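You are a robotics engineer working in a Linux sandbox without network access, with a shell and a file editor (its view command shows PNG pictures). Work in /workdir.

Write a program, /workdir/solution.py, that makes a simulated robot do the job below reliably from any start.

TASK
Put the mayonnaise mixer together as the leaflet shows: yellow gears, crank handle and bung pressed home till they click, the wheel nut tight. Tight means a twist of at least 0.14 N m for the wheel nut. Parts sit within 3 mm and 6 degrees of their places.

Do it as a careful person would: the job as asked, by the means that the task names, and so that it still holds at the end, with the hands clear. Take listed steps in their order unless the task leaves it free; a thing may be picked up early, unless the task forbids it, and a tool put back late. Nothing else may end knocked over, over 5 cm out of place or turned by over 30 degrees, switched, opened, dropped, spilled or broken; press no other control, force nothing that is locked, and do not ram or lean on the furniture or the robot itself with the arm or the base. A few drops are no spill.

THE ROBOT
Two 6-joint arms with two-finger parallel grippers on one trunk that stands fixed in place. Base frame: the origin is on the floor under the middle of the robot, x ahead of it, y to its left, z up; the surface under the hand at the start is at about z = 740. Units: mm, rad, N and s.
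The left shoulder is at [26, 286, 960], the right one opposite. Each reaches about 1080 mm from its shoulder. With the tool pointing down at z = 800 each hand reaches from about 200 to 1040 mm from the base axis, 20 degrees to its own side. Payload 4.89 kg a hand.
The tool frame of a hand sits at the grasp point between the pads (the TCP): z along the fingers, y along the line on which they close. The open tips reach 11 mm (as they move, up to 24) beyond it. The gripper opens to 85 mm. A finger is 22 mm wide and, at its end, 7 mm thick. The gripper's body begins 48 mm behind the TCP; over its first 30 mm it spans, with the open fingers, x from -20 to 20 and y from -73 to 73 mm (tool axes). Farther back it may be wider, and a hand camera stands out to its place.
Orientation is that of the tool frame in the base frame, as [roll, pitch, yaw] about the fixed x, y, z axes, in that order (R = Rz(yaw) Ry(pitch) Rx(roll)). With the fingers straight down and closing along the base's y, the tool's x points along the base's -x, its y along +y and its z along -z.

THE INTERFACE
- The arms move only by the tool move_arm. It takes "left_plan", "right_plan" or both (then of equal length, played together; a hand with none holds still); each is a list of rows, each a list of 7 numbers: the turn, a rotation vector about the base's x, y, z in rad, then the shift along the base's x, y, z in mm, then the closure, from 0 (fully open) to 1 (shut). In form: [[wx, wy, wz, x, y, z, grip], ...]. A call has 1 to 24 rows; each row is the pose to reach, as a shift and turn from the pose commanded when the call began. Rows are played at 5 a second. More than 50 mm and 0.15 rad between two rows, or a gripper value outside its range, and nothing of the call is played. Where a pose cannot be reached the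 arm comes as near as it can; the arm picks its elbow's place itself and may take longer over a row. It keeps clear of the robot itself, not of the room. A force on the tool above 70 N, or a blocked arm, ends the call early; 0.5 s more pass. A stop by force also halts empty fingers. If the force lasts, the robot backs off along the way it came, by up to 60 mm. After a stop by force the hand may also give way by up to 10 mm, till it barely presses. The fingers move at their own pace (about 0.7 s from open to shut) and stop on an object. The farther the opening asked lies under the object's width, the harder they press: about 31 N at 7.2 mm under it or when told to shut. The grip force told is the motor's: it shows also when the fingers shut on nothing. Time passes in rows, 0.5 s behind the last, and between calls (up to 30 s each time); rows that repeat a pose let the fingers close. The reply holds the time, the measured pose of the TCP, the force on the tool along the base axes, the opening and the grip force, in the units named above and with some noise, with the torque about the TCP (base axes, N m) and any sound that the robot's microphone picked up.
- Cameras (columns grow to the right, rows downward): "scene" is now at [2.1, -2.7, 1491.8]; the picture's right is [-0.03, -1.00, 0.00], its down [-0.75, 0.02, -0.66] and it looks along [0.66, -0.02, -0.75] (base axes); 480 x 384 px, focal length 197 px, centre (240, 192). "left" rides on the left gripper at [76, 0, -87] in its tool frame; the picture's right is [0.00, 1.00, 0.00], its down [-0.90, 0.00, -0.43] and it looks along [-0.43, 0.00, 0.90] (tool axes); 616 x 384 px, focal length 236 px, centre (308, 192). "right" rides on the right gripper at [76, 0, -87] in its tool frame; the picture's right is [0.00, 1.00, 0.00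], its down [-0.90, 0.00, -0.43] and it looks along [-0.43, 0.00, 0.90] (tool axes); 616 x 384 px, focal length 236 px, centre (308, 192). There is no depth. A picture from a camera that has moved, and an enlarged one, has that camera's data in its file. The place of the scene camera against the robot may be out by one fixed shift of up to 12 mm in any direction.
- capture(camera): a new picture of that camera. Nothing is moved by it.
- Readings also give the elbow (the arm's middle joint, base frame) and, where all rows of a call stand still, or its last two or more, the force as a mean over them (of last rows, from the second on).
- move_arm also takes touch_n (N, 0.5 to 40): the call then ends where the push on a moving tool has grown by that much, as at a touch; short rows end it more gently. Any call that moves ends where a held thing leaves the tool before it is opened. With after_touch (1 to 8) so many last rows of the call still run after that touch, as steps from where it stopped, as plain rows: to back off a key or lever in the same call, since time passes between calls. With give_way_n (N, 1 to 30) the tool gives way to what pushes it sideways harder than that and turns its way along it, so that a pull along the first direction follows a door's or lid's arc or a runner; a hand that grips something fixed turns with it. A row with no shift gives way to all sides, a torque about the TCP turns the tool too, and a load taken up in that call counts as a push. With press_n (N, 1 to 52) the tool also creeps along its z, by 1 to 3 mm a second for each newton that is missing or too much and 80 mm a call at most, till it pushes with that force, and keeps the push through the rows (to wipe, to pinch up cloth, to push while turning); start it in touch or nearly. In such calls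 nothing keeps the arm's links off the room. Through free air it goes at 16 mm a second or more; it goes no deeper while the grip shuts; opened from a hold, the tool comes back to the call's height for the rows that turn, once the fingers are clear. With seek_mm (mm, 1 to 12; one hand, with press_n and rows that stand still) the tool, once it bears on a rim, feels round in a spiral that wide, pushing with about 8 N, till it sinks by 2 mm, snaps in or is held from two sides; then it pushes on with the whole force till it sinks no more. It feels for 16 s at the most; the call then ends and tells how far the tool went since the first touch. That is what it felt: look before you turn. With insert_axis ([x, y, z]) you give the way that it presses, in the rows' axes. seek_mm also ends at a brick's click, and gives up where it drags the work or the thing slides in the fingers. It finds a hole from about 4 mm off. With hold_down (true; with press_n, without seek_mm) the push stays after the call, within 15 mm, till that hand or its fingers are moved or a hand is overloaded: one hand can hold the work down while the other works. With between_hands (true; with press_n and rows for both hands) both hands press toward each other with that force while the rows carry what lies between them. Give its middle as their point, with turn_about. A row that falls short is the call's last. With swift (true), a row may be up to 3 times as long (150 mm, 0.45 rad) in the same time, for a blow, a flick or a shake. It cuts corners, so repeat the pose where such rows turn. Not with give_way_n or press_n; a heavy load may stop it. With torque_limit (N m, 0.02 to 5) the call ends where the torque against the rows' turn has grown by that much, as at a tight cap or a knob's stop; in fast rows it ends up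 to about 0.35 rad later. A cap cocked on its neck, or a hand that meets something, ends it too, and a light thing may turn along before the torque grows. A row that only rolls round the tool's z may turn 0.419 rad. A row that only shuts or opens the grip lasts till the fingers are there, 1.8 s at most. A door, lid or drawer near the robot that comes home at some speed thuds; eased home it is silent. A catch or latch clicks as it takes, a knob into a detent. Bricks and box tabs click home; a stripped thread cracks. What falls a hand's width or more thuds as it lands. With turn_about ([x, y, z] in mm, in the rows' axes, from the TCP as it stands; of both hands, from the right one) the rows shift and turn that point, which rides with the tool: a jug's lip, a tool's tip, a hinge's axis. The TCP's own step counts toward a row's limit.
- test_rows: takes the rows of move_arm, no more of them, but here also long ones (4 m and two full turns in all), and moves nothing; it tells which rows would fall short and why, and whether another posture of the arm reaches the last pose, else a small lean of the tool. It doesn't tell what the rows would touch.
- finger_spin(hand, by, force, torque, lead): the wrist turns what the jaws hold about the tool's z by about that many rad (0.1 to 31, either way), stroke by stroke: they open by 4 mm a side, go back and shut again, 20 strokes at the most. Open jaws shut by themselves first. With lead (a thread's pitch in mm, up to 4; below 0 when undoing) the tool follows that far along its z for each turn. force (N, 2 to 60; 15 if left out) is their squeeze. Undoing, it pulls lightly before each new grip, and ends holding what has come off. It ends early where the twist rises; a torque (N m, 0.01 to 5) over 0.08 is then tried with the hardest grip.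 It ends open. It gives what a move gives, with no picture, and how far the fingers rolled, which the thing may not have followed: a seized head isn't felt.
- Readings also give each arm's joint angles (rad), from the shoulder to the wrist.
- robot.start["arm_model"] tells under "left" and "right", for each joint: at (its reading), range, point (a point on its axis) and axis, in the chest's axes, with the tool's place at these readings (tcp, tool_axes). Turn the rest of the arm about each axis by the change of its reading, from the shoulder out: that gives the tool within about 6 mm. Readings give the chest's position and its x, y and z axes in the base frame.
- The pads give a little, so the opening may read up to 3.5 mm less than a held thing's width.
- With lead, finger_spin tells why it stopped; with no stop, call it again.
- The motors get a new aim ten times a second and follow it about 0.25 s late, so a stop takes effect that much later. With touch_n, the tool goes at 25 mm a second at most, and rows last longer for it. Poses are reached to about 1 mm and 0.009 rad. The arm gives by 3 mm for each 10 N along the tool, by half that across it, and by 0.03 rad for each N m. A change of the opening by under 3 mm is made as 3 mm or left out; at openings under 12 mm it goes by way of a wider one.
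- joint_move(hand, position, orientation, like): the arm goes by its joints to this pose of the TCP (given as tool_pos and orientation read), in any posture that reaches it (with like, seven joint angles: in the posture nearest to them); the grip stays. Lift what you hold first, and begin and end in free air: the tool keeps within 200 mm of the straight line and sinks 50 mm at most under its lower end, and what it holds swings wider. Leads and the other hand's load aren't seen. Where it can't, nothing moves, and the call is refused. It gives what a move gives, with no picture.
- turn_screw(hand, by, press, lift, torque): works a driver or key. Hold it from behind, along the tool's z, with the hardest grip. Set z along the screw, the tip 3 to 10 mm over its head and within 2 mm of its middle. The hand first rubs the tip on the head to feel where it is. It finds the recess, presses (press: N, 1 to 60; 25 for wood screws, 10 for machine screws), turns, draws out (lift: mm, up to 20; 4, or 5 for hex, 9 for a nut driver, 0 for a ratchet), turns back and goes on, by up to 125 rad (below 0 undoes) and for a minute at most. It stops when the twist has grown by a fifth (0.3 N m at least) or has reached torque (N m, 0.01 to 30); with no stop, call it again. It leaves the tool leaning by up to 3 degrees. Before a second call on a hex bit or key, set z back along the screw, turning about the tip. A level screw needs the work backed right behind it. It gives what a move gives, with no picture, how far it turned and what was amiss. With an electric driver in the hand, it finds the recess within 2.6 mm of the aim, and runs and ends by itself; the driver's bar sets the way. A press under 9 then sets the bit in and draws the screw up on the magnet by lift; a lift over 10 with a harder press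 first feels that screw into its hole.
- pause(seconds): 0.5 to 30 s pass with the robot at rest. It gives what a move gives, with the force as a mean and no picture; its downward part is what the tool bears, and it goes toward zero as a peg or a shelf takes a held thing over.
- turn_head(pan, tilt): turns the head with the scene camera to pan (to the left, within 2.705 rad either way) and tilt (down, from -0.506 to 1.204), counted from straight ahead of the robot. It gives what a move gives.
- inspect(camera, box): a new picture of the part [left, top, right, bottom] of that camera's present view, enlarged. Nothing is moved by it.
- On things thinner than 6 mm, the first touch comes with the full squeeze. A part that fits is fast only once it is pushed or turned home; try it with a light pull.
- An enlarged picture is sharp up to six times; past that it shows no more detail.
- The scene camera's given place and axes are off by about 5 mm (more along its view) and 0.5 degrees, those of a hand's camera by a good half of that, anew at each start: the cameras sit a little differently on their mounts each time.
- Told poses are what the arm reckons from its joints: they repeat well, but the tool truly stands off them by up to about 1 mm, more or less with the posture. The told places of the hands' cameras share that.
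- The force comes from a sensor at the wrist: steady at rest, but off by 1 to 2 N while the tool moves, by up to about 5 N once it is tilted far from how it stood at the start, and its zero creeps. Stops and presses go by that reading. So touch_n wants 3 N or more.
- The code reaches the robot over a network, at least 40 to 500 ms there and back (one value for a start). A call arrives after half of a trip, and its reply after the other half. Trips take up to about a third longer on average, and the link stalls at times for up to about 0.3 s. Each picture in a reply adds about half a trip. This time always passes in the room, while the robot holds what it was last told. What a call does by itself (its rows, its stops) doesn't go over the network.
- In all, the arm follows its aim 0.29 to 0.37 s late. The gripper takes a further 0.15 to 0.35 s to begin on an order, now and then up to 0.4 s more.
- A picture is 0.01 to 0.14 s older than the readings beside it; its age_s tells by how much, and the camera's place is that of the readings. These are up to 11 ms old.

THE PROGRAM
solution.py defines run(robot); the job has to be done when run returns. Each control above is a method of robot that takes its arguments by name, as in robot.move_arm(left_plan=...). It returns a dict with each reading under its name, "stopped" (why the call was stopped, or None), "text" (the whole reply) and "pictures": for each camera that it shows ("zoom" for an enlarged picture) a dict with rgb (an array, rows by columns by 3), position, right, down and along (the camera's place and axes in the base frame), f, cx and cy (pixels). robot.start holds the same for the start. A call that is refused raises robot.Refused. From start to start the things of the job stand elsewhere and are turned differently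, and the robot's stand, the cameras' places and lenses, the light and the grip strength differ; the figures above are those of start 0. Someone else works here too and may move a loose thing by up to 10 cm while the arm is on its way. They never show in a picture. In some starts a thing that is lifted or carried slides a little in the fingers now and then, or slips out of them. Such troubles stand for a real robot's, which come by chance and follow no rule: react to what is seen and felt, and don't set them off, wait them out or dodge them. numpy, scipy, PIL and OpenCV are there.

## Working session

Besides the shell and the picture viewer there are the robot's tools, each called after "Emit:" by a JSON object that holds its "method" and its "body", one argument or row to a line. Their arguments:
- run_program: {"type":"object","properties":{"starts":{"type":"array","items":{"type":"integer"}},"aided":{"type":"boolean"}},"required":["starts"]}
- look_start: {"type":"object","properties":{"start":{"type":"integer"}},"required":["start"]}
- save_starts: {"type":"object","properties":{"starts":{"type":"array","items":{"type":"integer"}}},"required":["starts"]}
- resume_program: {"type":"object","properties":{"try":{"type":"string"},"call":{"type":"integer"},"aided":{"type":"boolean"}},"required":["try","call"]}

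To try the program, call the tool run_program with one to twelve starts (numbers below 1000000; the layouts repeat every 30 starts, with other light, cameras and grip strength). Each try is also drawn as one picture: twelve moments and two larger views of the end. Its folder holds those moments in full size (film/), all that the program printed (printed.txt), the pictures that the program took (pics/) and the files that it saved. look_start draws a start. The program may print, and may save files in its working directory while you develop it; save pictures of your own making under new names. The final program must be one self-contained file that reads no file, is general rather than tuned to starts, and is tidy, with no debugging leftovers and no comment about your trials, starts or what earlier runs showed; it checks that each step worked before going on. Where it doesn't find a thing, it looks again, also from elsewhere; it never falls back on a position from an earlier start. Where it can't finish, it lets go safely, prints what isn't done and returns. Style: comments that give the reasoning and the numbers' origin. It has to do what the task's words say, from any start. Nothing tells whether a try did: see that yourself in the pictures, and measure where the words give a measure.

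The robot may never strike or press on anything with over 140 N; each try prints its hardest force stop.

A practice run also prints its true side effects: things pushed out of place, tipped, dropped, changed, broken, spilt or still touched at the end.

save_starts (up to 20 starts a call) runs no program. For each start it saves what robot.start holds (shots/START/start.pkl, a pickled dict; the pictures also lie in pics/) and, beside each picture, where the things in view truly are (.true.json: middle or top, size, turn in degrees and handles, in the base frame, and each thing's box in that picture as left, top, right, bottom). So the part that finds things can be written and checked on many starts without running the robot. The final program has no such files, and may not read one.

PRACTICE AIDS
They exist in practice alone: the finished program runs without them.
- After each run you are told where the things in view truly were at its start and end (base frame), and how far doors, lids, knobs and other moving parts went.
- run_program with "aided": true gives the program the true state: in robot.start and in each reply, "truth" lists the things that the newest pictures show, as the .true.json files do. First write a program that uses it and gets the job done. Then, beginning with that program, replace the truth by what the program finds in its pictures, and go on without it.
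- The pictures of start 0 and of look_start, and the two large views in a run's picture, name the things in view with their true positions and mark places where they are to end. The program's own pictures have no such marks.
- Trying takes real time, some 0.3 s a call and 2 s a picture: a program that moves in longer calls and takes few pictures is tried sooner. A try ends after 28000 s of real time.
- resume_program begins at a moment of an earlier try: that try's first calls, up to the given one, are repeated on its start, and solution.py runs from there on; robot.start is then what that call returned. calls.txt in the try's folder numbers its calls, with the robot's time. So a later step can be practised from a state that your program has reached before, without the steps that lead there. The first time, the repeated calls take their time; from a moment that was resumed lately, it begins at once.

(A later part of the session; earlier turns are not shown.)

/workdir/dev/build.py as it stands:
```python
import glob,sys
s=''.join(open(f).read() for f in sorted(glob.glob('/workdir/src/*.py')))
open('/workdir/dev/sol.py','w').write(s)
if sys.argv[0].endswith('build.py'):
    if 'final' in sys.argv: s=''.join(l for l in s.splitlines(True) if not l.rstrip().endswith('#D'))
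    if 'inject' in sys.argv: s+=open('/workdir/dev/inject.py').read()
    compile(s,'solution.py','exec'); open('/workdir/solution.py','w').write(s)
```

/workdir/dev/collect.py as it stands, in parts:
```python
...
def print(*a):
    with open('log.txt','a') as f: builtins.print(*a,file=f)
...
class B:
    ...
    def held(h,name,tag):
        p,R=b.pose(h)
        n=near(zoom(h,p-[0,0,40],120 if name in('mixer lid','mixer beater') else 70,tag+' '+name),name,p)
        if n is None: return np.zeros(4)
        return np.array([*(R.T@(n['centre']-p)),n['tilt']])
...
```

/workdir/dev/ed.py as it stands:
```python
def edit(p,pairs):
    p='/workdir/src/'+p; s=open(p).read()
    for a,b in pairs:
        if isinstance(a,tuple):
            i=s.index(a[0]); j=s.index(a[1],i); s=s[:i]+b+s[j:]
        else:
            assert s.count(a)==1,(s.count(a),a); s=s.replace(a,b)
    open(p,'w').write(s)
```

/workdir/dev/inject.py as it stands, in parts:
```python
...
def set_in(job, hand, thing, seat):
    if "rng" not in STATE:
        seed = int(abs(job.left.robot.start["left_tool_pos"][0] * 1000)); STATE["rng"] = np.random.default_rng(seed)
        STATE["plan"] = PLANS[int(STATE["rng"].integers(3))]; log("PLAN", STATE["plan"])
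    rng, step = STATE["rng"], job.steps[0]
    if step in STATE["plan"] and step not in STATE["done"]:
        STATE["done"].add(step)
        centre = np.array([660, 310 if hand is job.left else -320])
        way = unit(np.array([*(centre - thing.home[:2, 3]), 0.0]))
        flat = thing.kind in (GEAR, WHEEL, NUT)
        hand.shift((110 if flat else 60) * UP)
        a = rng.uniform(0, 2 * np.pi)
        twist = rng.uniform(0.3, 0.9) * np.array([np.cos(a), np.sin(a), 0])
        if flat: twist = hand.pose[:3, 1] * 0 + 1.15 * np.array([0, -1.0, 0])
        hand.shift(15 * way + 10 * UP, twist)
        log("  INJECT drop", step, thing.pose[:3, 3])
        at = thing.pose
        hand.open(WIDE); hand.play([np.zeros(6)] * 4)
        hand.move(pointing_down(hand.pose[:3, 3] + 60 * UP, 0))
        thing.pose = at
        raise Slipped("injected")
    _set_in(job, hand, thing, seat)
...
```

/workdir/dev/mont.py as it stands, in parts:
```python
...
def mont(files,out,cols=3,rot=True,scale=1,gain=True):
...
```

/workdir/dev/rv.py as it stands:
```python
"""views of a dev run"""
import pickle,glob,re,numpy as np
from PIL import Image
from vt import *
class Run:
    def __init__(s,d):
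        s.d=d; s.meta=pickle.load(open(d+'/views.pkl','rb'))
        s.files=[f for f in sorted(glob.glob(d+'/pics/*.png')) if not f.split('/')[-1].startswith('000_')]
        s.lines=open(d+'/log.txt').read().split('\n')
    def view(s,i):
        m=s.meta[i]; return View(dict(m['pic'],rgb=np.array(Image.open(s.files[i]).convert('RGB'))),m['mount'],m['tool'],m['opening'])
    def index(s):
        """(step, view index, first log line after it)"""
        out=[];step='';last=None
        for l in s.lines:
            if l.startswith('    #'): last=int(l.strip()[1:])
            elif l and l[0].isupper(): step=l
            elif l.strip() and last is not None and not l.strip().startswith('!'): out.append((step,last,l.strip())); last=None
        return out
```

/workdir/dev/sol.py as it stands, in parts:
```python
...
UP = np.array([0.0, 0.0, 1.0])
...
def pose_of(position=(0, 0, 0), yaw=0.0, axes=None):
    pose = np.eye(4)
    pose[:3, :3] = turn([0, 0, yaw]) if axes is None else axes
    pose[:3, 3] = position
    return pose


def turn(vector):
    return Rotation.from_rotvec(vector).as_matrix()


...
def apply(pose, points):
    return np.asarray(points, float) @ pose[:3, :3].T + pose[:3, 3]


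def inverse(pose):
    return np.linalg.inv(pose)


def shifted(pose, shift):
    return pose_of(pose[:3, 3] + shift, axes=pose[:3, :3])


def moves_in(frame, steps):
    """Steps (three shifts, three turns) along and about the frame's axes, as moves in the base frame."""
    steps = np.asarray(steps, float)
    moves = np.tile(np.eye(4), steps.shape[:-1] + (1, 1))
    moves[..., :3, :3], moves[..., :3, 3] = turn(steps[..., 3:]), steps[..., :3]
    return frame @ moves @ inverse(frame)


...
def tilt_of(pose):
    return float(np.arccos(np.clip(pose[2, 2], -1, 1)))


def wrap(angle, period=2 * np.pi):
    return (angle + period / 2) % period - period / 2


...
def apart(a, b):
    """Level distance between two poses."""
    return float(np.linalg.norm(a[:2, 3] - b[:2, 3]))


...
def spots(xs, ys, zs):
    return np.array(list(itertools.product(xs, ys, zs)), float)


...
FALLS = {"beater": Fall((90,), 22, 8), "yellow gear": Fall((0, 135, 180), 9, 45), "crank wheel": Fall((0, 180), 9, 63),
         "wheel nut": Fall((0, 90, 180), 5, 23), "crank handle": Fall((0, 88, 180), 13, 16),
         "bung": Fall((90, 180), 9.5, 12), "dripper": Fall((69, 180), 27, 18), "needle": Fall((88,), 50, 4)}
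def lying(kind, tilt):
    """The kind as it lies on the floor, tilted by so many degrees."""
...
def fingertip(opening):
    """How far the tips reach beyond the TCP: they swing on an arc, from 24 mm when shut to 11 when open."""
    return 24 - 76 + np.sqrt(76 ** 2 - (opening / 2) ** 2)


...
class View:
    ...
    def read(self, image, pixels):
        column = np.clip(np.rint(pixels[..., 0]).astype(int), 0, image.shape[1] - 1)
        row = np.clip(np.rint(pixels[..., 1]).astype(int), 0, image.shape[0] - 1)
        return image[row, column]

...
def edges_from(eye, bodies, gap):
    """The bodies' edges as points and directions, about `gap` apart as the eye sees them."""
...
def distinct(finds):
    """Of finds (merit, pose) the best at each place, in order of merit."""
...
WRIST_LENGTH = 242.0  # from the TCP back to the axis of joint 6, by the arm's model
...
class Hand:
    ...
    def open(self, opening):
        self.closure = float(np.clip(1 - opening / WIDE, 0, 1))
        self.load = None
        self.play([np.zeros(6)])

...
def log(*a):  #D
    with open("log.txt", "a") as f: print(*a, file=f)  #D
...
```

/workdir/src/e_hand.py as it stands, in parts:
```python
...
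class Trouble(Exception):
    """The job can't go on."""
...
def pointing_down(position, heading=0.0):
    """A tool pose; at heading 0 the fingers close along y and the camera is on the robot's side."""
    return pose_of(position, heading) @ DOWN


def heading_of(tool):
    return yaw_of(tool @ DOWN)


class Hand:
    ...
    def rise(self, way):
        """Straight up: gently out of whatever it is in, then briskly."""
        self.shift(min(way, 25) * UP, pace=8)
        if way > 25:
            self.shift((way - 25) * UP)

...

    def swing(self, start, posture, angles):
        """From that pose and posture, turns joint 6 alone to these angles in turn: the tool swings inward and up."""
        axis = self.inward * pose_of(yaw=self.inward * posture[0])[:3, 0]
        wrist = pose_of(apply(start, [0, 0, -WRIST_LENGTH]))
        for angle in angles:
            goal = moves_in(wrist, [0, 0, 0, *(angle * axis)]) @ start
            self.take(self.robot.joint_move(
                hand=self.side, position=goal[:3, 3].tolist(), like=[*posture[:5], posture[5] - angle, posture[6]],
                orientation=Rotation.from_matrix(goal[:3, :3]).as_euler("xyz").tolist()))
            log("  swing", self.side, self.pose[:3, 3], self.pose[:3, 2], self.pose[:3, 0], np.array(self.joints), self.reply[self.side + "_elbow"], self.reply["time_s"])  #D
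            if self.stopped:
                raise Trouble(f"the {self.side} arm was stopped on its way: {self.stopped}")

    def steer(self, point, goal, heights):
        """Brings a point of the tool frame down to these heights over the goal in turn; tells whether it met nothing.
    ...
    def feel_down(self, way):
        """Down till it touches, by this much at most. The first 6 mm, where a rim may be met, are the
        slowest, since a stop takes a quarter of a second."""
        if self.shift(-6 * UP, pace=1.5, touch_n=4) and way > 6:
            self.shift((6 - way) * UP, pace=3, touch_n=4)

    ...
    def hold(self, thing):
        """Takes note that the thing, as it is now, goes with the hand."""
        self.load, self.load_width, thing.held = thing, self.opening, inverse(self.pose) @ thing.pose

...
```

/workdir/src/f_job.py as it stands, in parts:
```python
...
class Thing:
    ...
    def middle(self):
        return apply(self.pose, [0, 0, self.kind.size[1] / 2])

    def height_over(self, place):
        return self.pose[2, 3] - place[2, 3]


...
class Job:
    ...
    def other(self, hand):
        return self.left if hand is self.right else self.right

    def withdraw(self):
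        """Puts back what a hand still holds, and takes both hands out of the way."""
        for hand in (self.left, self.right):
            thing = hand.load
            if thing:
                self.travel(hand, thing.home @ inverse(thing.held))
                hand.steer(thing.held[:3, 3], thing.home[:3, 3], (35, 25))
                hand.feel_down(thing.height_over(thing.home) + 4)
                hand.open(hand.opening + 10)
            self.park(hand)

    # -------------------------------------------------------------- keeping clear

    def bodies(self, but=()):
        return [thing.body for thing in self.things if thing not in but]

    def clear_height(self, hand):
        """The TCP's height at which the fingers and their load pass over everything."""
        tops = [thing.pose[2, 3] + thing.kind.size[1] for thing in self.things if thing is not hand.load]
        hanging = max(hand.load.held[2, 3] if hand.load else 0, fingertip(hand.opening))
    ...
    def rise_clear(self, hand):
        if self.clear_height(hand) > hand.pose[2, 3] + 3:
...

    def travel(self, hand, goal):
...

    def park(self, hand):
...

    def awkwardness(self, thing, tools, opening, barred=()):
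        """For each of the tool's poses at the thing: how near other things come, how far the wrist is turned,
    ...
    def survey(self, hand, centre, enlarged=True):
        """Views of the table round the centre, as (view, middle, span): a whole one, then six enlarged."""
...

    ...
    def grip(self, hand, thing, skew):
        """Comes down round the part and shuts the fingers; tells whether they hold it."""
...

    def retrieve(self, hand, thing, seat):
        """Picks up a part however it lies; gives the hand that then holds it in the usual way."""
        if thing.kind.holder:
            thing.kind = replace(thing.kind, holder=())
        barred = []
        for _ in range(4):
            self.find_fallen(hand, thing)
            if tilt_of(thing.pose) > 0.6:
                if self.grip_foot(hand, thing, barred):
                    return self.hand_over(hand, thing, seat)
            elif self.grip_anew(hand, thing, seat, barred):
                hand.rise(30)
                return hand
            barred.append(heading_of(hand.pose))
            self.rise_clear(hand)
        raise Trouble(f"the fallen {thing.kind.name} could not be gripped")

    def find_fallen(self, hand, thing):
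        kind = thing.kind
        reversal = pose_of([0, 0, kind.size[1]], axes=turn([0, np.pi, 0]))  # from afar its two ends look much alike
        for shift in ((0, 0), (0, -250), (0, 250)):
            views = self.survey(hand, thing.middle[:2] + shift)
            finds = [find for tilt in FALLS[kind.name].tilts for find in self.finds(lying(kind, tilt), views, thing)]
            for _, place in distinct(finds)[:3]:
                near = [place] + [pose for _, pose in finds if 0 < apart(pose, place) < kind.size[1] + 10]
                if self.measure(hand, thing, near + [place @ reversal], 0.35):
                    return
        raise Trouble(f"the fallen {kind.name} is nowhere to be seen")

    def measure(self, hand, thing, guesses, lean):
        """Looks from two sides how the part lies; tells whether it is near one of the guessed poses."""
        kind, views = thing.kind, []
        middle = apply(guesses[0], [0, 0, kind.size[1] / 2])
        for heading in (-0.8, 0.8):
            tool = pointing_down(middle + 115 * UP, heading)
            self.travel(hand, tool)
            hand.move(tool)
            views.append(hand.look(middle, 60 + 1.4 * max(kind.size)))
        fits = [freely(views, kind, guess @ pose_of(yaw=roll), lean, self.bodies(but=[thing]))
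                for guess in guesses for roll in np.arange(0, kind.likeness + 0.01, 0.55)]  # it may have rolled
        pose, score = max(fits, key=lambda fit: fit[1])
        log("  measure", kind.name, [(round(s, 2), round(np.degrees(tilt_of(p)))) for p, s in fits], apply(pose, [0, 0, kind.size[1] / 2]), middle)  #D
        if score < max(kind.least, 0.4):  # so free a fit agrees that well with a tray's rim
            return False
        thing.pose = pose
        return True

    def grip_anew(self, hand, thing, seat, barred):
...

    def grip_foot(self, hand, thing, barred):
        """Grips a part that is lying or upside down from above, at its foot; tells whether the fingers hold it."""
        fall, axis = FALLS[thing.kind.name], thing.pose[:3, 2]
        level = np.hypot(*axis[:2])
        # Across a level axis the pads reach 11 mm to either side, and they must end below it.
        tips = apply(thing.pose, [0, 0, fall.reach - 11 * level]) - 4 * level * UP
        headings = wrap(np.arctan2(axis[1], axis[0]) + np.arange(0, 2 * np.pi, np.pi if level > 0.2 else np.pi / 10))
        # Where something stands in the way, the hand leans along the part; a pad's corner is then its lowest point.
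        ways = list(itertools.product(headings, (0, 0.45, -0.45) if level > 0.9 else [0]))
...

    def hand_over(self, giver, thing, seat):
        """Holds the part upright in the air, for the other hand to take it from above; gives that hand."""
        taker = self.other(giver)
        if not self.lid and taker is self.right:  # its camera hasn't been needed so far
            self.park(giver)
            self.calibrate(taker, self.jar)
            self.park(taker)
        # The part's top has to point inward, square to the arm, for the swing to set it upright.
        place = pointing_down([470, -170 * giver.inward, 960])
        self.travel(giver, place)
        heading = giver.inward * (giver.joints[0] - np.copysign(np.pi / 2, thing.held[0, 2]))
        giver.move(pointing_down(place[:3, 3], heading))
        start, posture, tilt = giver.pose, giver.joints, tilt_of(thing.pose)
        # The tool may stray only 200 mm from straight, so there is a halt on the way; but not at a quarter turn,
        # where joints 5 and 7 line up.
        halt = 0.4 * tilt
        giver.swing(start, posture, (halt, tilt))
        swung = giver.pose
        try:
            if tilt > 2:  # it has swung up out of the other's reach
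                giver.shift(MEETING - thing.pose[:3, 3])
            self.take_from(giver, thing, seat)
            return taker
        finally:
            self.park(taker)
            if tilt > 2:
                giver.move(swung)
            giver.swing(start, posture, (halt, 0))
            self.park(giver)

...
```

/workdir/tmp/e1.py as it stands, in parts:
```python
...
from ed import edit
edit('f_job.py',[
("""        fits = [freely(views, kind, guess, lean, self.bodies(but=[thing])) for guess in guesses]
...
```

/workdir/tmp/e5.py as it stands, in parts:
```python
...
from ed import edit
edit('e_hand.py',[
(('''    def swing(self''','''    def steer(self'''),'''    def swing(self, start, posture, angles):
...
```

```bash
cd /workdir; for r in runs/023_*; do echo == $r; awk '/INJECT|SLIPPED/{p=1} p{print} /result/{p=0}' $r/log.txt | grep -E 'INJECT|measure|foot|BUMP|! |MISS|result|WIDTH|NOT|SLID|swing|ways' | grep -v -E "snap|thud|twist" | sed -E 's/measure ([a-z ]+) \[(.{0,45}).*\] (\[[^]]*\]) \[.*/measure \1 \2 \3/' | cut -c1-175; done
```

```text
== runs/023_start150
  INJECT drop first gear [ 577.02 -297.39  913.93]
  result yellow gear 0.68 [-0.4  -1.01  0.04] tilt 0.7 yaw 0.2 t 339.3
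  INJECT drop wheel nut [ 678.89 -343.97  911.48]
  measure wheel nut (0.46, 3), (0.23, 117), (0.4, 169), (0.41, 16 [ 683.88 -350.56  751.49]
  result wheel nut 0.66 [ 0.16 -0.15  1.12] tilt 0.9 yaw -0.0 t 715.4
  INJECT drop needle [ 739.89 -291.3   852.48]
  measure needle (0.65, 98), (0.21, 123), (0.27, 105) [ 768.92 -178.73  752.36]
  ways [(2.2, 0, 34), (2.2, 0.45, 24), (2.2, -0.45, 72), (-0.9, 0, 51), (-0.9, 0.45, 64), (-0.9, -0.45, 64)]
  foot 4.0 [ 761.5 -169.2  774.3] 2.24
  swing right [439.7 -57.  990.7] [-0.12  0.47 -0.87] [ 0.23 -0.84 -0.48] [ 0.26  0.03  0.    2.02  2.06  1.06 -1.57] [70.9, -410.0, 1384.9] 978.8
  swing right [ 410.1   52.  1129.7] [-0.24  0.92 -0.3 ] [ 0.08 -0.29 -0.95] [ 0.26  0.03  0.    2.03  2.08  0.31 -1.55] [70.9, -410.0, 1384.9] 980.7
  measure needle (0.8, 1) [ 404.85   74.37 1120.77]
  swing right [440.  -57.  990.8] [-0.13  0.47 -0.87] [ 0.23 -0.84 -0.49] [ 0.26  0.04  0.    2.02  2.05  1.06 -1.57] [72.1, -409.0, 1385.0] 1017.4
  swing right [ 469.9 -169.6  960.1] [ 0.    0.01 -1.  ] [ 0.26 -0.96 -0.  ] [ 0.26  0.03  0.    2.02  2.06  1.57 -1.57] [71.2, -410.0, 1384.9] 1019.0
  result needle 0.82 [0.03 0.03 1.46] tilt 0.2 yaw 0.0 t 1048.1
== runs/023_start151
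  INJECT drop first beater [699.84 322.76 872.04]
  measure beater (0.73, 90), (0.74, 90), (0.73, 90), (0.3, 95) [609.41 317.98 757.51]
  ways [(-3.0, 0, 1067), (-3.0, 0.45, 1080), (-3.0, -0.45, 1080), (0.2, 0, 49), (0.2, 0.45, 63), (0.2, -0.45, 63)]
  BUMPED 8.810902795204015
  measure beater (0.73, 89), (0.73, 89), (0.73, 90), (0.59, 92 [609.55 318.12 758.39]
  ways [(-3.0, 0, 1067), (-3.0, 0.45, 1080), (-3.0, -0.45, 1077), (0.2, 0, 79), (0.2, 0.45, 90), (0.2, -0.45, 93)]
  BUMPED 6.713709829732238
  measure beater (0.72, 89), (0.73, 90), (0.72, 89), (0.58, 91 [609.47 317.99 758.35]
  ways [(-3.0, 0, 1067), (-3.0, 0.45, 1080), (-3.0, -0.45, 1077), (0.2, 0, 109), (0.2, 0.45, 120), (0.2, -0.45, 122)]
  BUMPED 6.976796659167803
  measure beater (0.74, 89), (0.74, 89), (0.74, 89), (0.61, 92 [609.56 318.04 758.07]
  ways [(-3.0, 0, 1067), (-3.0, 0.45, 1080), (-3.0, -0.45, 1080), (0.2, 0, 139), (0.2, 0.45, 152), (0.2, -0.45, 152)]
  BUMPED 7.2980351408230035
== runs/023_start152
  INJECT drop first gear [ 575.96 -324.59  913.95]
  result yellow gear 0.67 [ 0.26 -0.57 -0.13] tilt 0.4 yaw 0.2 t 371.6
  INJECT drop wheel nut [ 675.68 -313.45  911.38]
  measure wheel nut (0.46, 6), (0.2, 95), (0.52, 179), (0.49, 176 [ 635.09 -311.43  750.67]
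  ways [(-1.1, 0, 3), (-0.8, 0, 1), (-0.5, 0, 1), (-0.2, 0, 0), (0.1, 0, 0), (0.4, 0, 0)]
  foot 22.4 [ 634.9 -311.1  776.9] 0.11
  swing right [ 410.6   51.1 1124.5] [-0.24  0.92 -0.32] [ 0.08 -0.31 -0.95] [ 0.26  0.03  0.    2.03  2.08  0.33 -1.55] [72.0, -409.9, 1385.1] 590.4
== runs/023_start153
  INJECT drop first beater [571.75 315.62 858.16]
  measure beater (0.52, 91), (0.51, 91), (0.41, 98), (0.62, 90 [658.49 286.67 757.18]
  ways [(-1.0, 0, 51), (-1.0, 0.45, 21), (-1.0, -0.45, 64), (2.2, 0, 9), (2.2, 0.45, 72), (2.2, -0.45, 29)]
  foot 8.0 [635.7 320.3 777.6] 2.17
  swing left [ 433.4   32.2 1006.5] [-0.15 -0.57 -0.81] [-0.22 -0.78  0.59] [0.27 0.03 0.   2.02 2.06 0.94 1.56] [72.1, 408.8, 1385.1] 219.3
  swing left [ 407.   -63.3 1203. ] [-0.26 -0.96  0.01] [-0.01  0.01  1.  ] [ 0.26  0.04  0.    2.03  2.13 -0.01  1.62] [76.0, 407.9, 1385.0] 221.3
  measure beater (0.42, 2), (0.41, 2), (0.23, 7) [ 403.44  -80.91 1243.98]
  measure beater (0.41, 1), (0.25, 11), (0.25, 4) [ 403.92  -81.3  1243.98]
  swing left [ 433.6   32.4 1006. ] [-0.15 -0.57 -0.81] [-0.22 -0.77  0.59] [0.26 0.04 0.   2.02 2.06 0.94 1.56] [72.1, 409.0, 1384.9] 282.1
  swing left [469.7 169.7 960. ] [ 0.   -0.01 -1.  ] [-0.28 -0.96  0.  ] [0.26 0.03 0.   2.03 2.06 1.57 1.55] [71.0, 410.0, 1384.9] 283.7
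  result beater 0.72 [-0.12  0.3  -0.42] tilt 0.4 yaw -0.4 t 310.2
  INJECT drop crank wheel [ 681.   -288.12  913.04]
  measure crank wheel (0.69, 0), (0.29, 166), (0.28, 164) [ 669.12 -274.52  755.14]
  result crank wheel 0.63 [ 0.32 -0.4   0.34] tilt 0.5 yaw -0.2 t 647.0
  INJECT drop dripper [ 762.9  -231.4   862.52]
  measure dripper (0.84, 69), (0.26, 58), (0.31, 179), (0.17, 1 [ 743.81 -247.2   758.4 ]
  ways [(-2.4, 0, 1061), (-2.4, 0.45, 1074), (-2.4, -0.45, 1074), (0.7, 0, 50), (0.7, 0.45, 63), (0.7, -0.45, 63)]
  BUMPED 6.827102040956333
  measure dripper (0.84, 69), (0.26, 60), (0.31, 179), (0.17, 1 [ 743.79 -247.3   758.86]
  ways [(-2.4, 0, 1061), (-2.4, 0.45, 1074), (-2.4, -0.45, 1074), (0.7, 0, 80), (0.7, 0.45, 93), (0.7, -0.45, 93)]
  BUMPED 6.459076474869903
  measure dripper (0.83, 69), (0.26, 61), (0.33, 180), (0.15, 1 [ 743.72 -247.26  758.86]
  ways [(-2.4, 0, 1061), (-2.4, 0.45, 1074), (-2.4, -0.45, 1074), (0.7, 0, 110), (0.7, 0.45, 123), (0.7, -0.45, 123)]
  BUMPED 6.557047489783372
  measure dripper (0.84, 69), (0.27, 59), (0.33, 179), (0.15, 1 [ 743.73 -247.28  758.72]
  ways [(-2.4, 0, 1061), (-2.4, 0.45, 1074), (-2.4, -0.45, 1074), (0.7, 0, 140), (0.7, 0.45, 153), (0.7, -0.45, 153)]
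  BUMPED 6.599673043277335
== runs/023_start154
  INJECT drop second gear [ 577.92 -385.41  913.91]
  result yellow gear 0.68 [-0.57 -0.25 -0.38] tilt 0.6 yaw 0.2 t 461.9
  INJECT drop crank wheel [ 680.06 -307.45  913.54]
  measure crank wheel (0.71, 0), (0.28, 165), (0.3, 166) [ 669.07 -286.56  755.11]
  result crank wheel 0.65 [-0.16  0.22  0.46] tilt 0.2 yaw -0.3 t 598.4
  INJECT drop wheel nut [ 671.26 -361.29  911.26]
  measure wheel nut (0.5, 178), (0.45, 2), (0.16, 95), (0.45, 1) [ 626.09 -363.75  750.91]
  ways [(-0.5, 0, 1), (-0.2, 0, 0), (0.1, 0, 0), (0.4, 0, 0), (0.8, 0, 1), (1.1, 0, 2)]
  foot 22.8 [ 626.1 -363.6  776.7] 0.12
  swing right [ 410.7   50.8 1123.7] [-0.25  0.91 -0.33] [ 0.08 -0.32 -0.95] [ 0.27  0.03  0.    2.02  2.06  0.33 -1.56] [72.2, -410.2, 1385.0] 705.7
  swing right [ 467.7 -162.3 1443.5] [-0.01  0.04  1.  ] [-0.26  0.96 -0.04] [ 0.26  0.03  0.    2.02  2.05 -1.53 -1.57] [71.0, -410.0, 1384.9] 709.2
  measure wheel nut (0.54, 4) [ 400.12    1.4  1173.27]
  swing right [ 410.4   50.6 1124.7] [-0.25  0.91 -0.32] [ 0.08 -0.31 -0.95] [ 0.26  0.03  0.    2.02  2.05  0.33 -1.57] [71.1, -410.1, 1384.9] 755.3
  swing right [ 469.8 -170.3  959.8] [-0.  0. -1.] [ 0.26 -0.97 -0.  ] [ 0.26  0.03  0.    2.02  2.06  1.57 -1.57] [72.0, -409.9, 1385.1] 757.9
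  result wheel nut 0.54 [-0.2   0.15  0.81] tilt 0.5 yaw -0.0 t 947.9
== runs/023_start155
  INJECT drop second gear [ 640.49 -373.33  913.87]
  grip 0.37 0.56 [-0.72 -0.21 -0.02  0.03 -0.   -0.34] [-0.72 -0.2   0.04  0.04  0.2   7.14] SLID
  result yellow gear 0.66 [0.13 0.2  0.79] tilt 1.0 yaw -1.2 t 348.8
  INJECT drop crank wheel [ 727.66 -296.78  914.05]
  measure crank wheel (0.7, 0), (0.28, 164), (0.29, 167) [ 716.85 -269.1   755.95]
  result crank wheel 0.61 [-0.15 -0.15  0.76] tilt 0.1 yaw -1.7 t 473.5
  INJECT drop wheel nut [ 721.66 -358.6   911.95]
  measure wheel nut (0.39, 74), (0.31, 105) [ 543.92 -241.27  755.7 ]
  measure wheel nut (0.46, 73), (0.46, 73), (0.26, 105) [ 532.85 -438.54  754.43]
  ways [(-0.1, 0, 1), (-0.1, 0.45, 63), (-0.1, -0.45, 14), (3.1, 0, 1020), (3.1, 0.45, 1033), (3.1, -0.45, 1082)]
  foot 0.0 [ 519.9 -437.8  769.9] -0.05
  measure wheel nut (0.46, 179), (0.4, 4), (0.28, 121), (0.39, 5) [ 682.95 -362.98  752.7 ]
  ways [(-1.3, 0, 4), (-1.0, 0, 3), (-0.7, 0, 12), (-0.4, 0, 20), (-0.1, 0, 29), (0.2, 0, 21)]
  foot 23.2 [ 682.9 -362.5  778.3] 1.19
  swing right [ 410.    51.  1124.9] [-0.25  0.92 -0.32] [-0.08  0.31  0.95] [0.26 0.03 0.   2.02 2.06 0.32 1.57] [72.0, -410.0, 1385.1] 616.4
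== runs/023_start156
  INJECT drop first gear [ 590.75 -323.24  913.78]
  result yellow gear 0.64 [0.26 0.14 0.7 ] tilt 0.7 yaw 0.4 t 310.6
  INJECT drop wheel nut [ 684.27 -314.69  911.47]
  measure wheel nut (0.47, 177), (0.38, 7), (0.24, 95), (0.2, 91) [ 649.68 -314.7   751.15]
  ways [(-2.6, 0, 1014), (-2.3, 0, 10), (-2.0, 0, 8), (-1.7, 0, 6), (-1.3, 0, 4), (-1.0, 0, 2)]
  foot 22.9 [ 650.  -314.6  777.3] 0.54
  swing right [ 408.4   51.2 1122.8] [-0.25  0.91 -0.33] [-0.08  0.32  0.94] [0.27 0.03 0.   2.02 2.06 0.34 1.57] [70.9, -409.8, 1385.0] 496.0
== runs/023_start157
  INJECT drop first gear [ 539.42 -318.28  913.32]
  result yellow gear 0.68 [-0.38 -0.22 -0.58] tilt 0.6 yaw 0.2 t 316.5
  INJECT drop wheel nut [ 640.82 -306.46  911.61]
  measure wheel nut (0.42, 179), (0.37, 4), (0.23, 93), (0.21, 12 [ 605.5  -313.86  750.39]
  ways [(-1.3, 0, 3), (-1.0, 0, 2), (-0.7, 0, 1), (-0.4, 0, 9), (-0.0, 0, 6), (0.3, 0, 2)]
  foot 22.8 [ 605.8 -313.8  776.6] 0.59
  swing right [ 410.3   52.1 1125.8] [-0.25  0.92 -0.32] [-0.08  0.31  0.95] [0.27 0.04 0.   2.02 2.06 0.32 1.58] [72.9, -409.1, 1384.8] 500.2
```

```bash
cd /workdir; grep -n joint_move runs/023_start157/calls.txt; ls runs/023_start157; cat > solution.py <<'E'
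exec(open('/workdir/dev/sol.py').read().split('# ---------------------------------------------------------------- drops')[0]) if False else None
E
python - <<'E'
src=open('/workdir/dev/sol.py').read().split('# ---------------------------------------------------------------- drops')[0]
src+='''
def run(robot):
    s=robot.start
    pose=pose_of(s["right_tool_pos"],axes=Rotation.from_euler("xyz",s["right_orientation"]).as_matrix()); q=list(s["right_joint angles"])
    print(pose[:3,3],q, s["left_tool_pos"])
    axis=pose_of(yaw=q[0])[:3,0]
    wrist=pose_of(apply(pose,[0,0,-WRIST_LENGTH]))
    for ang in (1.87,1.86,1.85,1.8,1.7,1.5,1.2,0.9,0.6,1.2,1.5,1.7,1.8,1.87, 1.2, 0):
        goal=moves_in(wrist,[0,0,0,*(ang*axis)])@pose
        try:
            r=robot.joint_move(hand="right",position=goal[:3,3].tolist(),like=[*q[:5],q[5]-ang,q[6]],orientation=Rotation.from_matrix(goal[:3,:3]).as_euler("xyz").tolist())
            print(ang,"ok",r["right_tool_pos"],r["right_joint angles"],r["time_s"],r["right_width"])
        except robot.Refused as e:
            print(ang,"refused",e,goal[:3,3])
'''
open('/workdir/solution.py','w').write(src)
E
```

```text
288:288 500.2 s joint_move
calls.txt
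film
film.png
log.txt
pics
printed.txt
solution.py
views.pkl
```

Emit:
{"method": "resume_program", "body": {
  "try": "023_start157",
  "call": 288,
  "aided": true
}}

```text
start 157: the program ran to its end; ended at 519 s after 16 calls; force stops 0; side effects: mixer nut is still touched; picture: runs/024_start157/film.png
truly, at the start (base frame, mm): mixer jar middle [567.0, 58.0, 786.0], turned 155.0 degrees; mixer beater middle [485.0, 381.0, 795.0], turned -80.0 degrees; mixer beater middle [502.0, 283.0, 795.0], turned -80.0 degrees; mixer lid middle [653.0, 349.0, 768.0], turned -80.0 degrees; crank wheel middle [603.0, -222.0, 755.0], turned -92.0 degrees; oil dripper middle [713.0, -216.0, 775.0], turned -92.0 degrees; dripper needle middle [711.0, -286.0, 784.0], turned -92.0 degrees; small gear middle [498.0, -218.0, 755.0], turned -92.0 degrees; small gear middle [494.0, -318.0, 755.0], turned -92.0 degrees; wheel nut middle [600.0, -302.0, 751.0], turned -92.0 degrees; crank handle middle [598.0, -362.0, 760.0], turned -92.0 degrees; lid bung middle [708.0, -356.0, 758.0], turned -92.0 degrees; gear tray middle [606.0, -282.0, 753.0], turned -92.0 degrees; whisk tray middle [594.0, 339.0, 751.0], turned -80.0 degrees; mixer leaflet middle [893.0, -15.0, 873.0], turned -89.0 degrees
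truly, at the end (base frame, mm): mixer jar middle [567.0, 58.0, 786.0], turned 155.0 degrees; mixer beater middle [560.0, 62.0, 807.0], turned -114.0 degrees; mixer beater middle [598.0, 44.0, 807.0], turned -115.0 degrees; mixer lid middle [567.0, 59.0, 850.0], turned 155.0 degrees; crank wheel middle [513.0, 84.0, 853.0], turned 156.0 degrees; oil dripper middle [713.0, -216.0, 775.0], turned -92.0 degrees; dripper needle middle [711.0, -286.0, 784.0], turned -92.0 degrees; small gear middle [560.0, 62.0, 854.0], turned -115.0 degrees; small gear middle [598.0, 44.0, 854.0], turned -102.0 degrees; wheel nut middle [404.0, 75.0, 1117.0], turned -158.0 degrees; crank handle middle [598.0, -362.0, 760.0], turned -92.0 degrees; lid bung middle [708.0, -356.0, 758.0], turned -92.0 degrees; whisk tray middle [594.0, 339.0, 751.0], turned -80.0 degrees
[ 410.4   52.3 1125.7] [0.265, 0.035, 0.0, 2.021, 2.061, 0.323, 1.576] [520.5, 399.9, 1120.1]
1.87 refused it found no way there; nothing moved [ 469.01 -163.68 1444.4 ]
1.86 refused it found no way there; nothing moved [ 468.38 -161.35 1444.33]
1.85 refused it found no way there; nothing moved [ 467.75 -159.01 1444.24]
1.8 refused it found no way there; nothing moved [ 464.59 -147.36 1443.41]
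1.7 ok [458.5, -124.6, 1440.3] [0.267, 0.035, 0.0, 2.018, 2.054, -1.379, 1.571] 503.8 22.8
1.5 ok [446.2, -79.8, 1426.2] [0.264, 0.031, 0.0, 2.019, 2.049, -1.175, 1.573] 505.1 22.8
1.2 ok [430.4, -19.8, 1388.0] [0.267, 0.038, 0.0, 2.019, 2.056, -0.88, 1.567] 506.3 22.8
0.9 ok [417.3, 26.5, 1334.9] [0.265, 0.031, 0.0, 2.019, 2.042, -0.576, 1.567] 507.7 22.8
0.6 ok [409.5, 55.5, 1269.2] [0.267, 0.031, 0.0, 2.019, 2.03, -0.281, 1.552] 508.9 22.8
1.2 ok [430.1, -19.7, 1388.7] [0.267, 0.037, 0.0, 2.019, 2.054, -0.88, 1.567] 510.6 22.8
1.5 ok [446.4, -80.0, 1425.6] [0.267, 0.035, 0.0, 2.019, 2.053, -1.182, 1.571] 511.9 22.8
1.7 ok [458.3, -124.6, 1440.3] [0.264, 0.035, 0.0, 2.019, 2.056, -1.374, 1.576] 513.0 22.8
1.8 ok [465.1, -147.2, 1443.3] [0.264, 0.035, 0.0, 2.019, 2.054, -1.473, 1.574] 514.1 22.8
1.87 ok [468.9, -164.1, 1444.9] [0.267, 0.035, 0.0, 2.018, 2.054, -1.55, 1.573] 515.1 22.8
1.2 ok [430.1, -20.1, 1388.5] [0.265, 0.035, 0.0, 2.019, 2.053, -0.878, 1.571] 516.8 22.8
0 ok [410.6, 52.0, 1125.0] [0.265, 0.037, 0.0, 2.021, 2.059, 0.323, 1.574] 519.1 22.8
```

```bash
cd /workdir; cat > tmp/b.py <<'E'
import sys; sys.path.insert(0,'/workdir/dev')
from rv import *
ims=[]
for d in ('runs/023_start151','runs/023_start153'):
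    r=Run(d); n=len(r.meta)
    for i in (n-2,n-1): ims.append(r.view(i).rgb.astype('uint8'))
mont(ims,'tmp/m.png',2,rot=True)
E
python tmp/b.py; grep -n -A12 "INJECT drop wheel nut" runs/023_start155/log.txt | head -0; awk '/INJECT drop wheel nut/{p=1} p' runs/023_start155/log.txt | grep -E "finds|measure|confirm" | cut -c1-220
```

```text
  confirm wheel nut 0.04 [-7.91 -7.44 -0.  ] 0.4 
  finds wheel nut [(0.61, array([ 684., -356.])), (0.49, array([ 553., -447.])), (0.47, array([ 566., -236.]))]
  finds wheel nut [(0.69, array([ 539., -240.])), (0.68, array([ 527., -439.])), (0.66, array([ 528., -417.]))]
  finds wheel nut [(0.62, array([ 681., -363.])), (0.41, array([ 553., -446.])), (0.38, array([ 855., -360.]))]
  measure wheel nut [(0.39, 74), (0.31, 105)] [ 543.92 -241.27  755.7 ] [ 546.64 -240.9   755.6 ]
  measure wheel nut [(0.46, 73), (0.46, 73), (0.26, 105)] [ 532.85 -438.54  754.43] [ 534.58 -439.61  755.6 ]
  finds wheel nut [(0.65, array([ 683., -364.])), (0.49, array([ 552., -448.])), (0.49, array([ 710., -428.]))]
  finds wheel nut [(0.73, array([ 613., -478.])), (0.7, array([ 634., -479.])), (0.68, array([ 557., -477.]))]
  finds wheel nut [(0.76, array([ 680., -364.])), (0.54, array([ 550., -450.])), (0.45, array([ 565., -239.]))]
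  measure wheel nut [(0.46, 179), (0.4, 4), (0.28, 121), (0.39, 5)] [ 682.95 -362.98  752.7 ] [ 680.23 -364.48  751.5 ]
```

View /workdir/tmp/m.png

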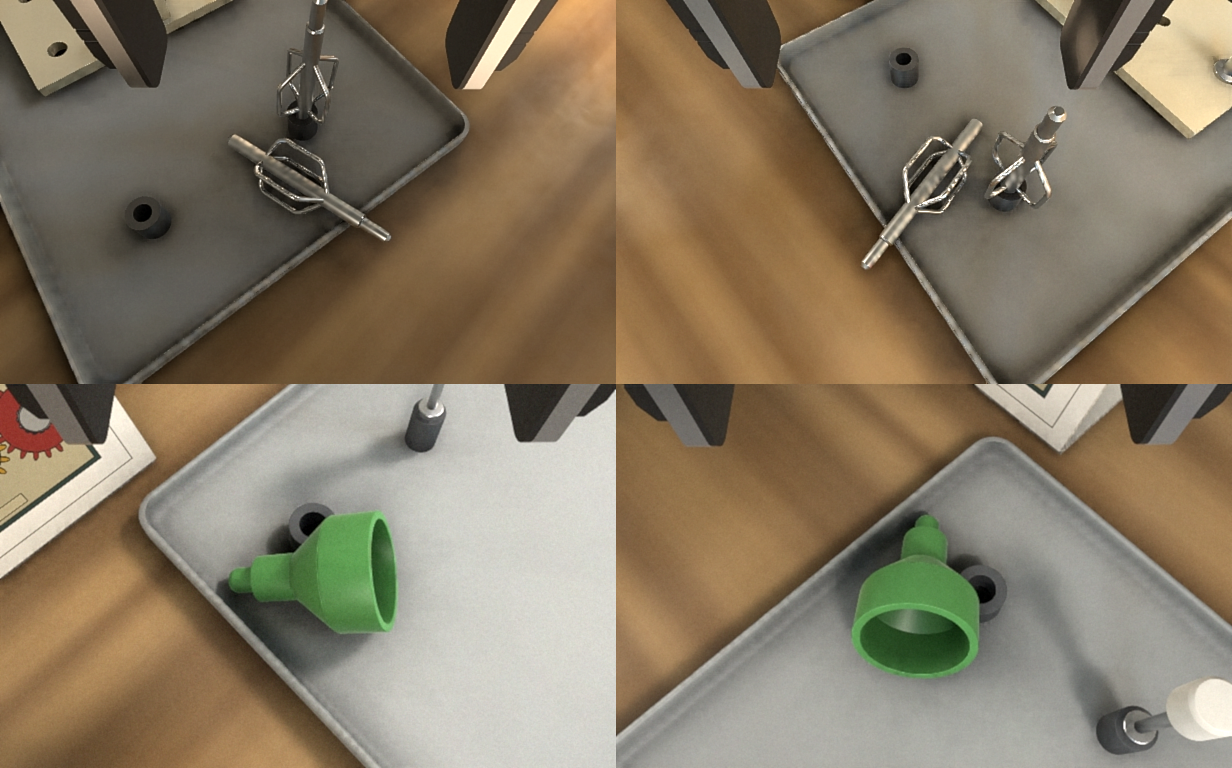

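```bash
cd /workdir; for r in runs/01[3467]_*; do awk -v r=$r '/^[A-Z]/{s=$0} /SLIPPED/{print r, s, $0} /  grip .*SLID/{print r, s, $0}' $r/log.txt 2>/dev/null; done | python -c "
import sys,re
for l in sys.stdin:
    if 'SLIPPED' in l: print(l.strip()[5:100]); continue
    v=[float(x) for x in re.findall(r'-?\d+\.?\d*',l.split('[')[2])]
    if abs(v[2])>2 or abs(v[4])>2: print(l.split('  grip')[0][5:],v[:3],v[4])
"; grep -h -B3 -A1 SLIPPED runs/016_start74/log.txt runs/017_start100/log.txt runs/017_start103/log.txt | cut -c1-220
```

```text
013_start2 SECOND GEAR  [0.28, 0.06, 0.29] 3.13
013_start31 FIRST BEATER  [-0.16, 0.72, 3.96] -0.69
013_start9 CRANK WHEEL  [-0.66, -0.45, 2.29] 1.05
014_start31 FIRST BEATER  [1.01, 0.64, 3.25] -0.65
014_start31 BUNG  [0.85, -0.07, 3.27] 0.14
014_start35 SECOND BEATER  [0.65, -0.16, 3.35] 0.18
014_start39 LID  [-0.25, 0.51, 5.04] 1.45
016_start67 FIRST BEATER  [2.19, 0.4, 15.73] 1.12
016_start67 LID  [-0.41, 1.32, 7.4] -1.94
016_start67 CRANK WHEEL  [-0.98, 0.11, 4.3] -0.96
016_start73 SECOND BEATER  [0.62, 0.5, 15.75] -0.74
016_start74 LID  [1.11, -0.74, 6.31] 1.94
016_start74 WHEEL NUT   SLIPPED [ 600.93 -284.6   769.4 ]
016_start93 FIRST BEATER  [1.0, 0.24, 10.89] -0.31
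016_start93 LID  [-0.04, 0.24, 3.01] -1.03
017_start100 CRANK WHEEL   SLIPPED [ 605.25 -183.41  908.1 ]
017_start102 LID  [0.02, 0.48, 2.62] -0.79
017_start103 FIRST BEATER  [0.88, -0.07, 3.9] 0.46
017_start103 CRANK WHEEL   SLIPPED [ 707.61 -304.97  768.72]
017_start91 FIRST BEATER  [0.62, 0.22, 2.46] 0.03
017_start99 LID  [0.7, 0.83, 10.65] 2.15
    #66
  gripped 0.71 23.2 [-0.57 -0.1  28.9 ] 36.5
    ! right stopped in row 5 (right hand): the held thing left the tool; the commanded pose is now the measured one [] [ 600.5 -284.4  798.3] 0.0 t 404.1
  SLIPPED [ 600.93 -284.6   769.4 ]
    #67
--
    #59
  gripped 0.65 21.5 [-0.76  0.04 33.1 ] 43.5
    ! right stopped in row 5 (right hand): the held thing left the tool; the commanded pose is now the measured one ['heard: thud'] [ 605.1 -184.1  941.2] 0.0 t 351.9
  SLIPPED [ 605.25 -183.41  908.1 ]
    #60
--
    #61
  gripped 0.7 21.6 [ 0.08  0.04 33.38] 28.0
    ! right stopped in row 5 (right hand): the held thing left the tool; the commanded pose is now the measured one [] [ 707.4 -304.9  802.1] 0.0 t 366.3
  SLIPPED [ 707.61 -304.97  768.72]
    #62
```

```bash
cd /workdir; cat > tmp/e2.py <<'E'
import sys; sys.path.insert(0,'/workdir/dev')
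from ed import edit
edit('e_hand.py',[
('''    def swing(self, start, posture, angles):
        """From that pose and posture, turns joint 6 alone to these angles in turn: the tool swings inward and up."""
''','''    def swing(self, start, posture, begin, end):
        """Turns joint 6 alone, which swings the tool inward and up; the angles count from that pose and posture.

        It goes in thirds, since the robot refuses a way that strays far from straight.
        """
'''),
("for angle in angles:","for angle in np.linspace(begin, end, 4)[1:]:"),
])
edit('f_job.py',[
(("        # The tool may stray only 200 mm","        swung = giver.pose"),"        giver.swing(start, posture, 0, tilt)\n"),
("giver.swing(start, posture, (halt, 0))","giver.swing(start, posture, tilt, 0)"),
(('    def withdraw(self):','    # -------------------------------------------------------------- keeping clear'),
'''    def put_down(self, hand):
        """Sets what the hand holds down at its home, which may lie a tray's floor lower than thought."""
        thing = hand.load
        self.travel(hand, thing.home @ inverse(thing.held))
        hand.steer(thing.held[:3, 3], thing.home[:3, 3], (35, 25))
        hand.feel_down(thing.height_over(thing.home) + 8)
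        hand.open(hand.opening + 10)

    def withdraw(self):
        """Puts back what a hand still holds, and takes both hands out of the way."""
        for hand in (self.left, self.right):
            if hand.load:
                self.put_down(hand)
            self.park(hand)

'''),
(('    def retrieve(self','    def measure(self'),
'''    def retrieve(self, hand, thing, seat):
        """Picks up a part however it lies; gives the hand that then holds it in the usual way."""
        if thing.kind.holder:
            thing.kind = replace(thing.kind, holder=())
        kind, fall, barred = thing.kind, FALLS[thing.kind.name], []
        for _ in range(5):
            self.find_fallen(hand, thing)
            if tilt_of(thing.pose) < 0.6:
                if self.grip_anew(hand, thing, seat, barred):
                    hand.rise(30)
                    return hand
            elif self.grip_fallen(hand, thing, fall.reach, fall.width, barred):
                return self.hand_over(hand, thing, seat)
            elif tilt_of(thing.pose) < 2 and self.grip_fallen(hand, thing, kind.grip[2] + 22, kind.width):
                self.lay_clear(hand, thing)
            barred.append(heading_of(hand.pose))
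            self.rise_clear(hand)
        raise Trouble(f"the fallen {kind.name} could not be gripped")

    def find_fallen(self, hand, thing):
        kind = thing.kind
        reversal = pose_of([0, 0, kind.size[1]], axes=turn([0, np.pi, 0]))  # from afar its two ends look much alike
        for shift in ((0, 0), (0, -250), (0, 250)):
            views = self.survey(hand, thing.middle[:2] + shift)
            finds = [(merit - apart(pose, thing.pose) / 1000, pose)  # most come to rest within a hand's width
                     for tilt in FALLS[kind.name].tilts for merit, pose in self.finds(lying(kind, tilt), views, thing)]
            for _, place in distinct(finds)[:3]:
                near = [place] + [pose for _, pose in finds if 0 < apart(pose, place) < kind.size[1] + 10]
                if self.measure(hand, thing, near + [place @ reversal], 0.35):
                    return
        raise Trouble(f"the fallen {kind.name} is nowhere to be seen")

'''),
(('    def grip_foot(self','    def hand_over(self'),
'''    def grip_fallen(self, hand, thing, reach, width, barred=()):
        """Grips a part that is lying or upside down from above, with the pads reaching so far from its foot;
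        tells whether they hold it."""
        axis = thing.pose[:3, 2]
        level = np.hypot(*axis[:2])
        # Across a level axis the pads reach 11 mm to either side, and they must end below it.
        tips = apply(thing.pose, [0, 0, reach - 11 * level]) - 4 * level * UP
        headings = wrap(np.arctan2(axis[1], axis[0]) + np.arange(0, 2 * np.pi, np.pi if level > 0.2 else np.pi / 10))
        # Where something stands in the way, the hand leans along the part; a pad's corner is then its lowest point.
        ways = list(itertools.product(headings, (0, 0.45, -0.45) if level > 0.9 else [0]))
        grasps = [pose_of(tips + 11 * abs(np.sin(lean)) * UP, heading) @ pose_of(axes=turn([0, lean, 0]))
                  @ pointing_down(fingertip(width) * UP) for heading, lean in ways]
        costs = self.awkwardness(thing, grasps, width + 14, barred) + [30 * abs(lean) for _, lean in ways]
        log("  ways", [(round(h, 1), l, round(c)) for (h, l), c in zip(ways, costs)][:6])  #D
        grasp = grasps[costs.argmin()]
        self.travel(hand, grasp)
        hand.open(width + 14)
        if not hand.steer(np.zeros(3), grasp[:3, 3], (30, 0)):  # the tips may meet the floor
            log("  BUMPED", hand.pose[2, 3] - grasp[2, 3])  #D
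            if hand.pose[2, 3] > grasp[2, 3] + 3:
                return False
            hand.shift(1.5 * UP)
        hand.open(0)
        log("  foot", hand.opening, hand.pose[:3, 3], round(heading_of(hand.pose), 2))  #D
        if abs(hand.opening - width) > 4 or hand.opening < 1:
            hand.open(width + 14)
            return False
        thing.home = thing.pose
        hand.hold(thing)
        hand.rise(30)
        return True

    def lay_clear(self, hand, thing):
        """Lays the held part down again on the hand's side of the table, where there is most room."""
        taken = np.vstack([edges_from(thing.middle + 900 * UP, self.bodies(), 2.5)[0],
                           [other.home[:3, 3] for other in self.things if other.kind.holder and other.seated]
                           or np.zeros((0, 3))])
        places = spots(np.arange(520, 761, 30), -hand.inward * np.arange(190, 431, 30), [0])
        place = max(places, key=lambda place: np.linalg.norm((taken - place)[:, :2], axis=1).min())
        log("  lay clear", place)  #D
        thing.home = shifted(thing.home, [*(place - thing.middle)[:2], 0])
        self.put_down(hand)

'''),
])
edit('f_job.py',[
('''        taken = np.vstack([edges_from(thing.middle + 900 * UP, self.bodies(), 2.5)[0],
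                           [other.home[:3, 3] for other in self.things if other.kind.holder and other.seated]
                           or np.zeros((0, 3))])
''','''        holders = [(other.kind.holder, other.home) for other in self.things if other.kind.holder and other.seated]
        taken = edges_from(thing.middle + 900 * UP, self.bodies() + holders, 2.5)[0]
''')])
E
python tmp/e2.py; python dev/build.py inject; grep -n "def travel" -A14 src/e_hand.py | head -3
```

```text
81:    def travel(self, goal, height):
82-        """Up to that height at least, across, and over the goal; the wrist turns by way of heading 0."""
83-        if self.pose[2, 3] < height - 3:
```

```bash
cd /workdir; cat > tmp/e3.py <<'E'
import sys; sys.path.insert(0,'/workdir/dev')
from ed import edit
edit('f_job.py',[
('''            elif tilt_of(thing.pose) < 2 and self.grip_fallen(hand, thing, kind.grip[2] + 22, kind.width):
                self.lay_clear(hand, thing)
            barred.append(heading_of(hand.pose))
            self.rise_clear(hand)
''','''            barred.append(heading_of(hand.pose))
            # With no room at its foot, a lying part is first moved by its top.
            if 0.6 < tilt_of(thing.pose) < 2 and self.grip_fallen(hand, thing, kind.grip[2] + 22, kind.width):
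                self.lay_clear(hand, thing)
                barred = []
            self.rise_clear(hand)
''')])
E
python tmp/e3.py
sed -i 's/^PLANS = .*/PLANS = [("first gear", "wheel nut", "needle"), ("second gear", "wheel nut", "dripper"), ("first beater", "crank wheel", "dripper")]/; s/1.15 \* np.array/(1.15 if thing.kind is NUT else 1.6) * np.array/' dev/inject.py
python dev/build.py inject
```

```text
(no output)
```

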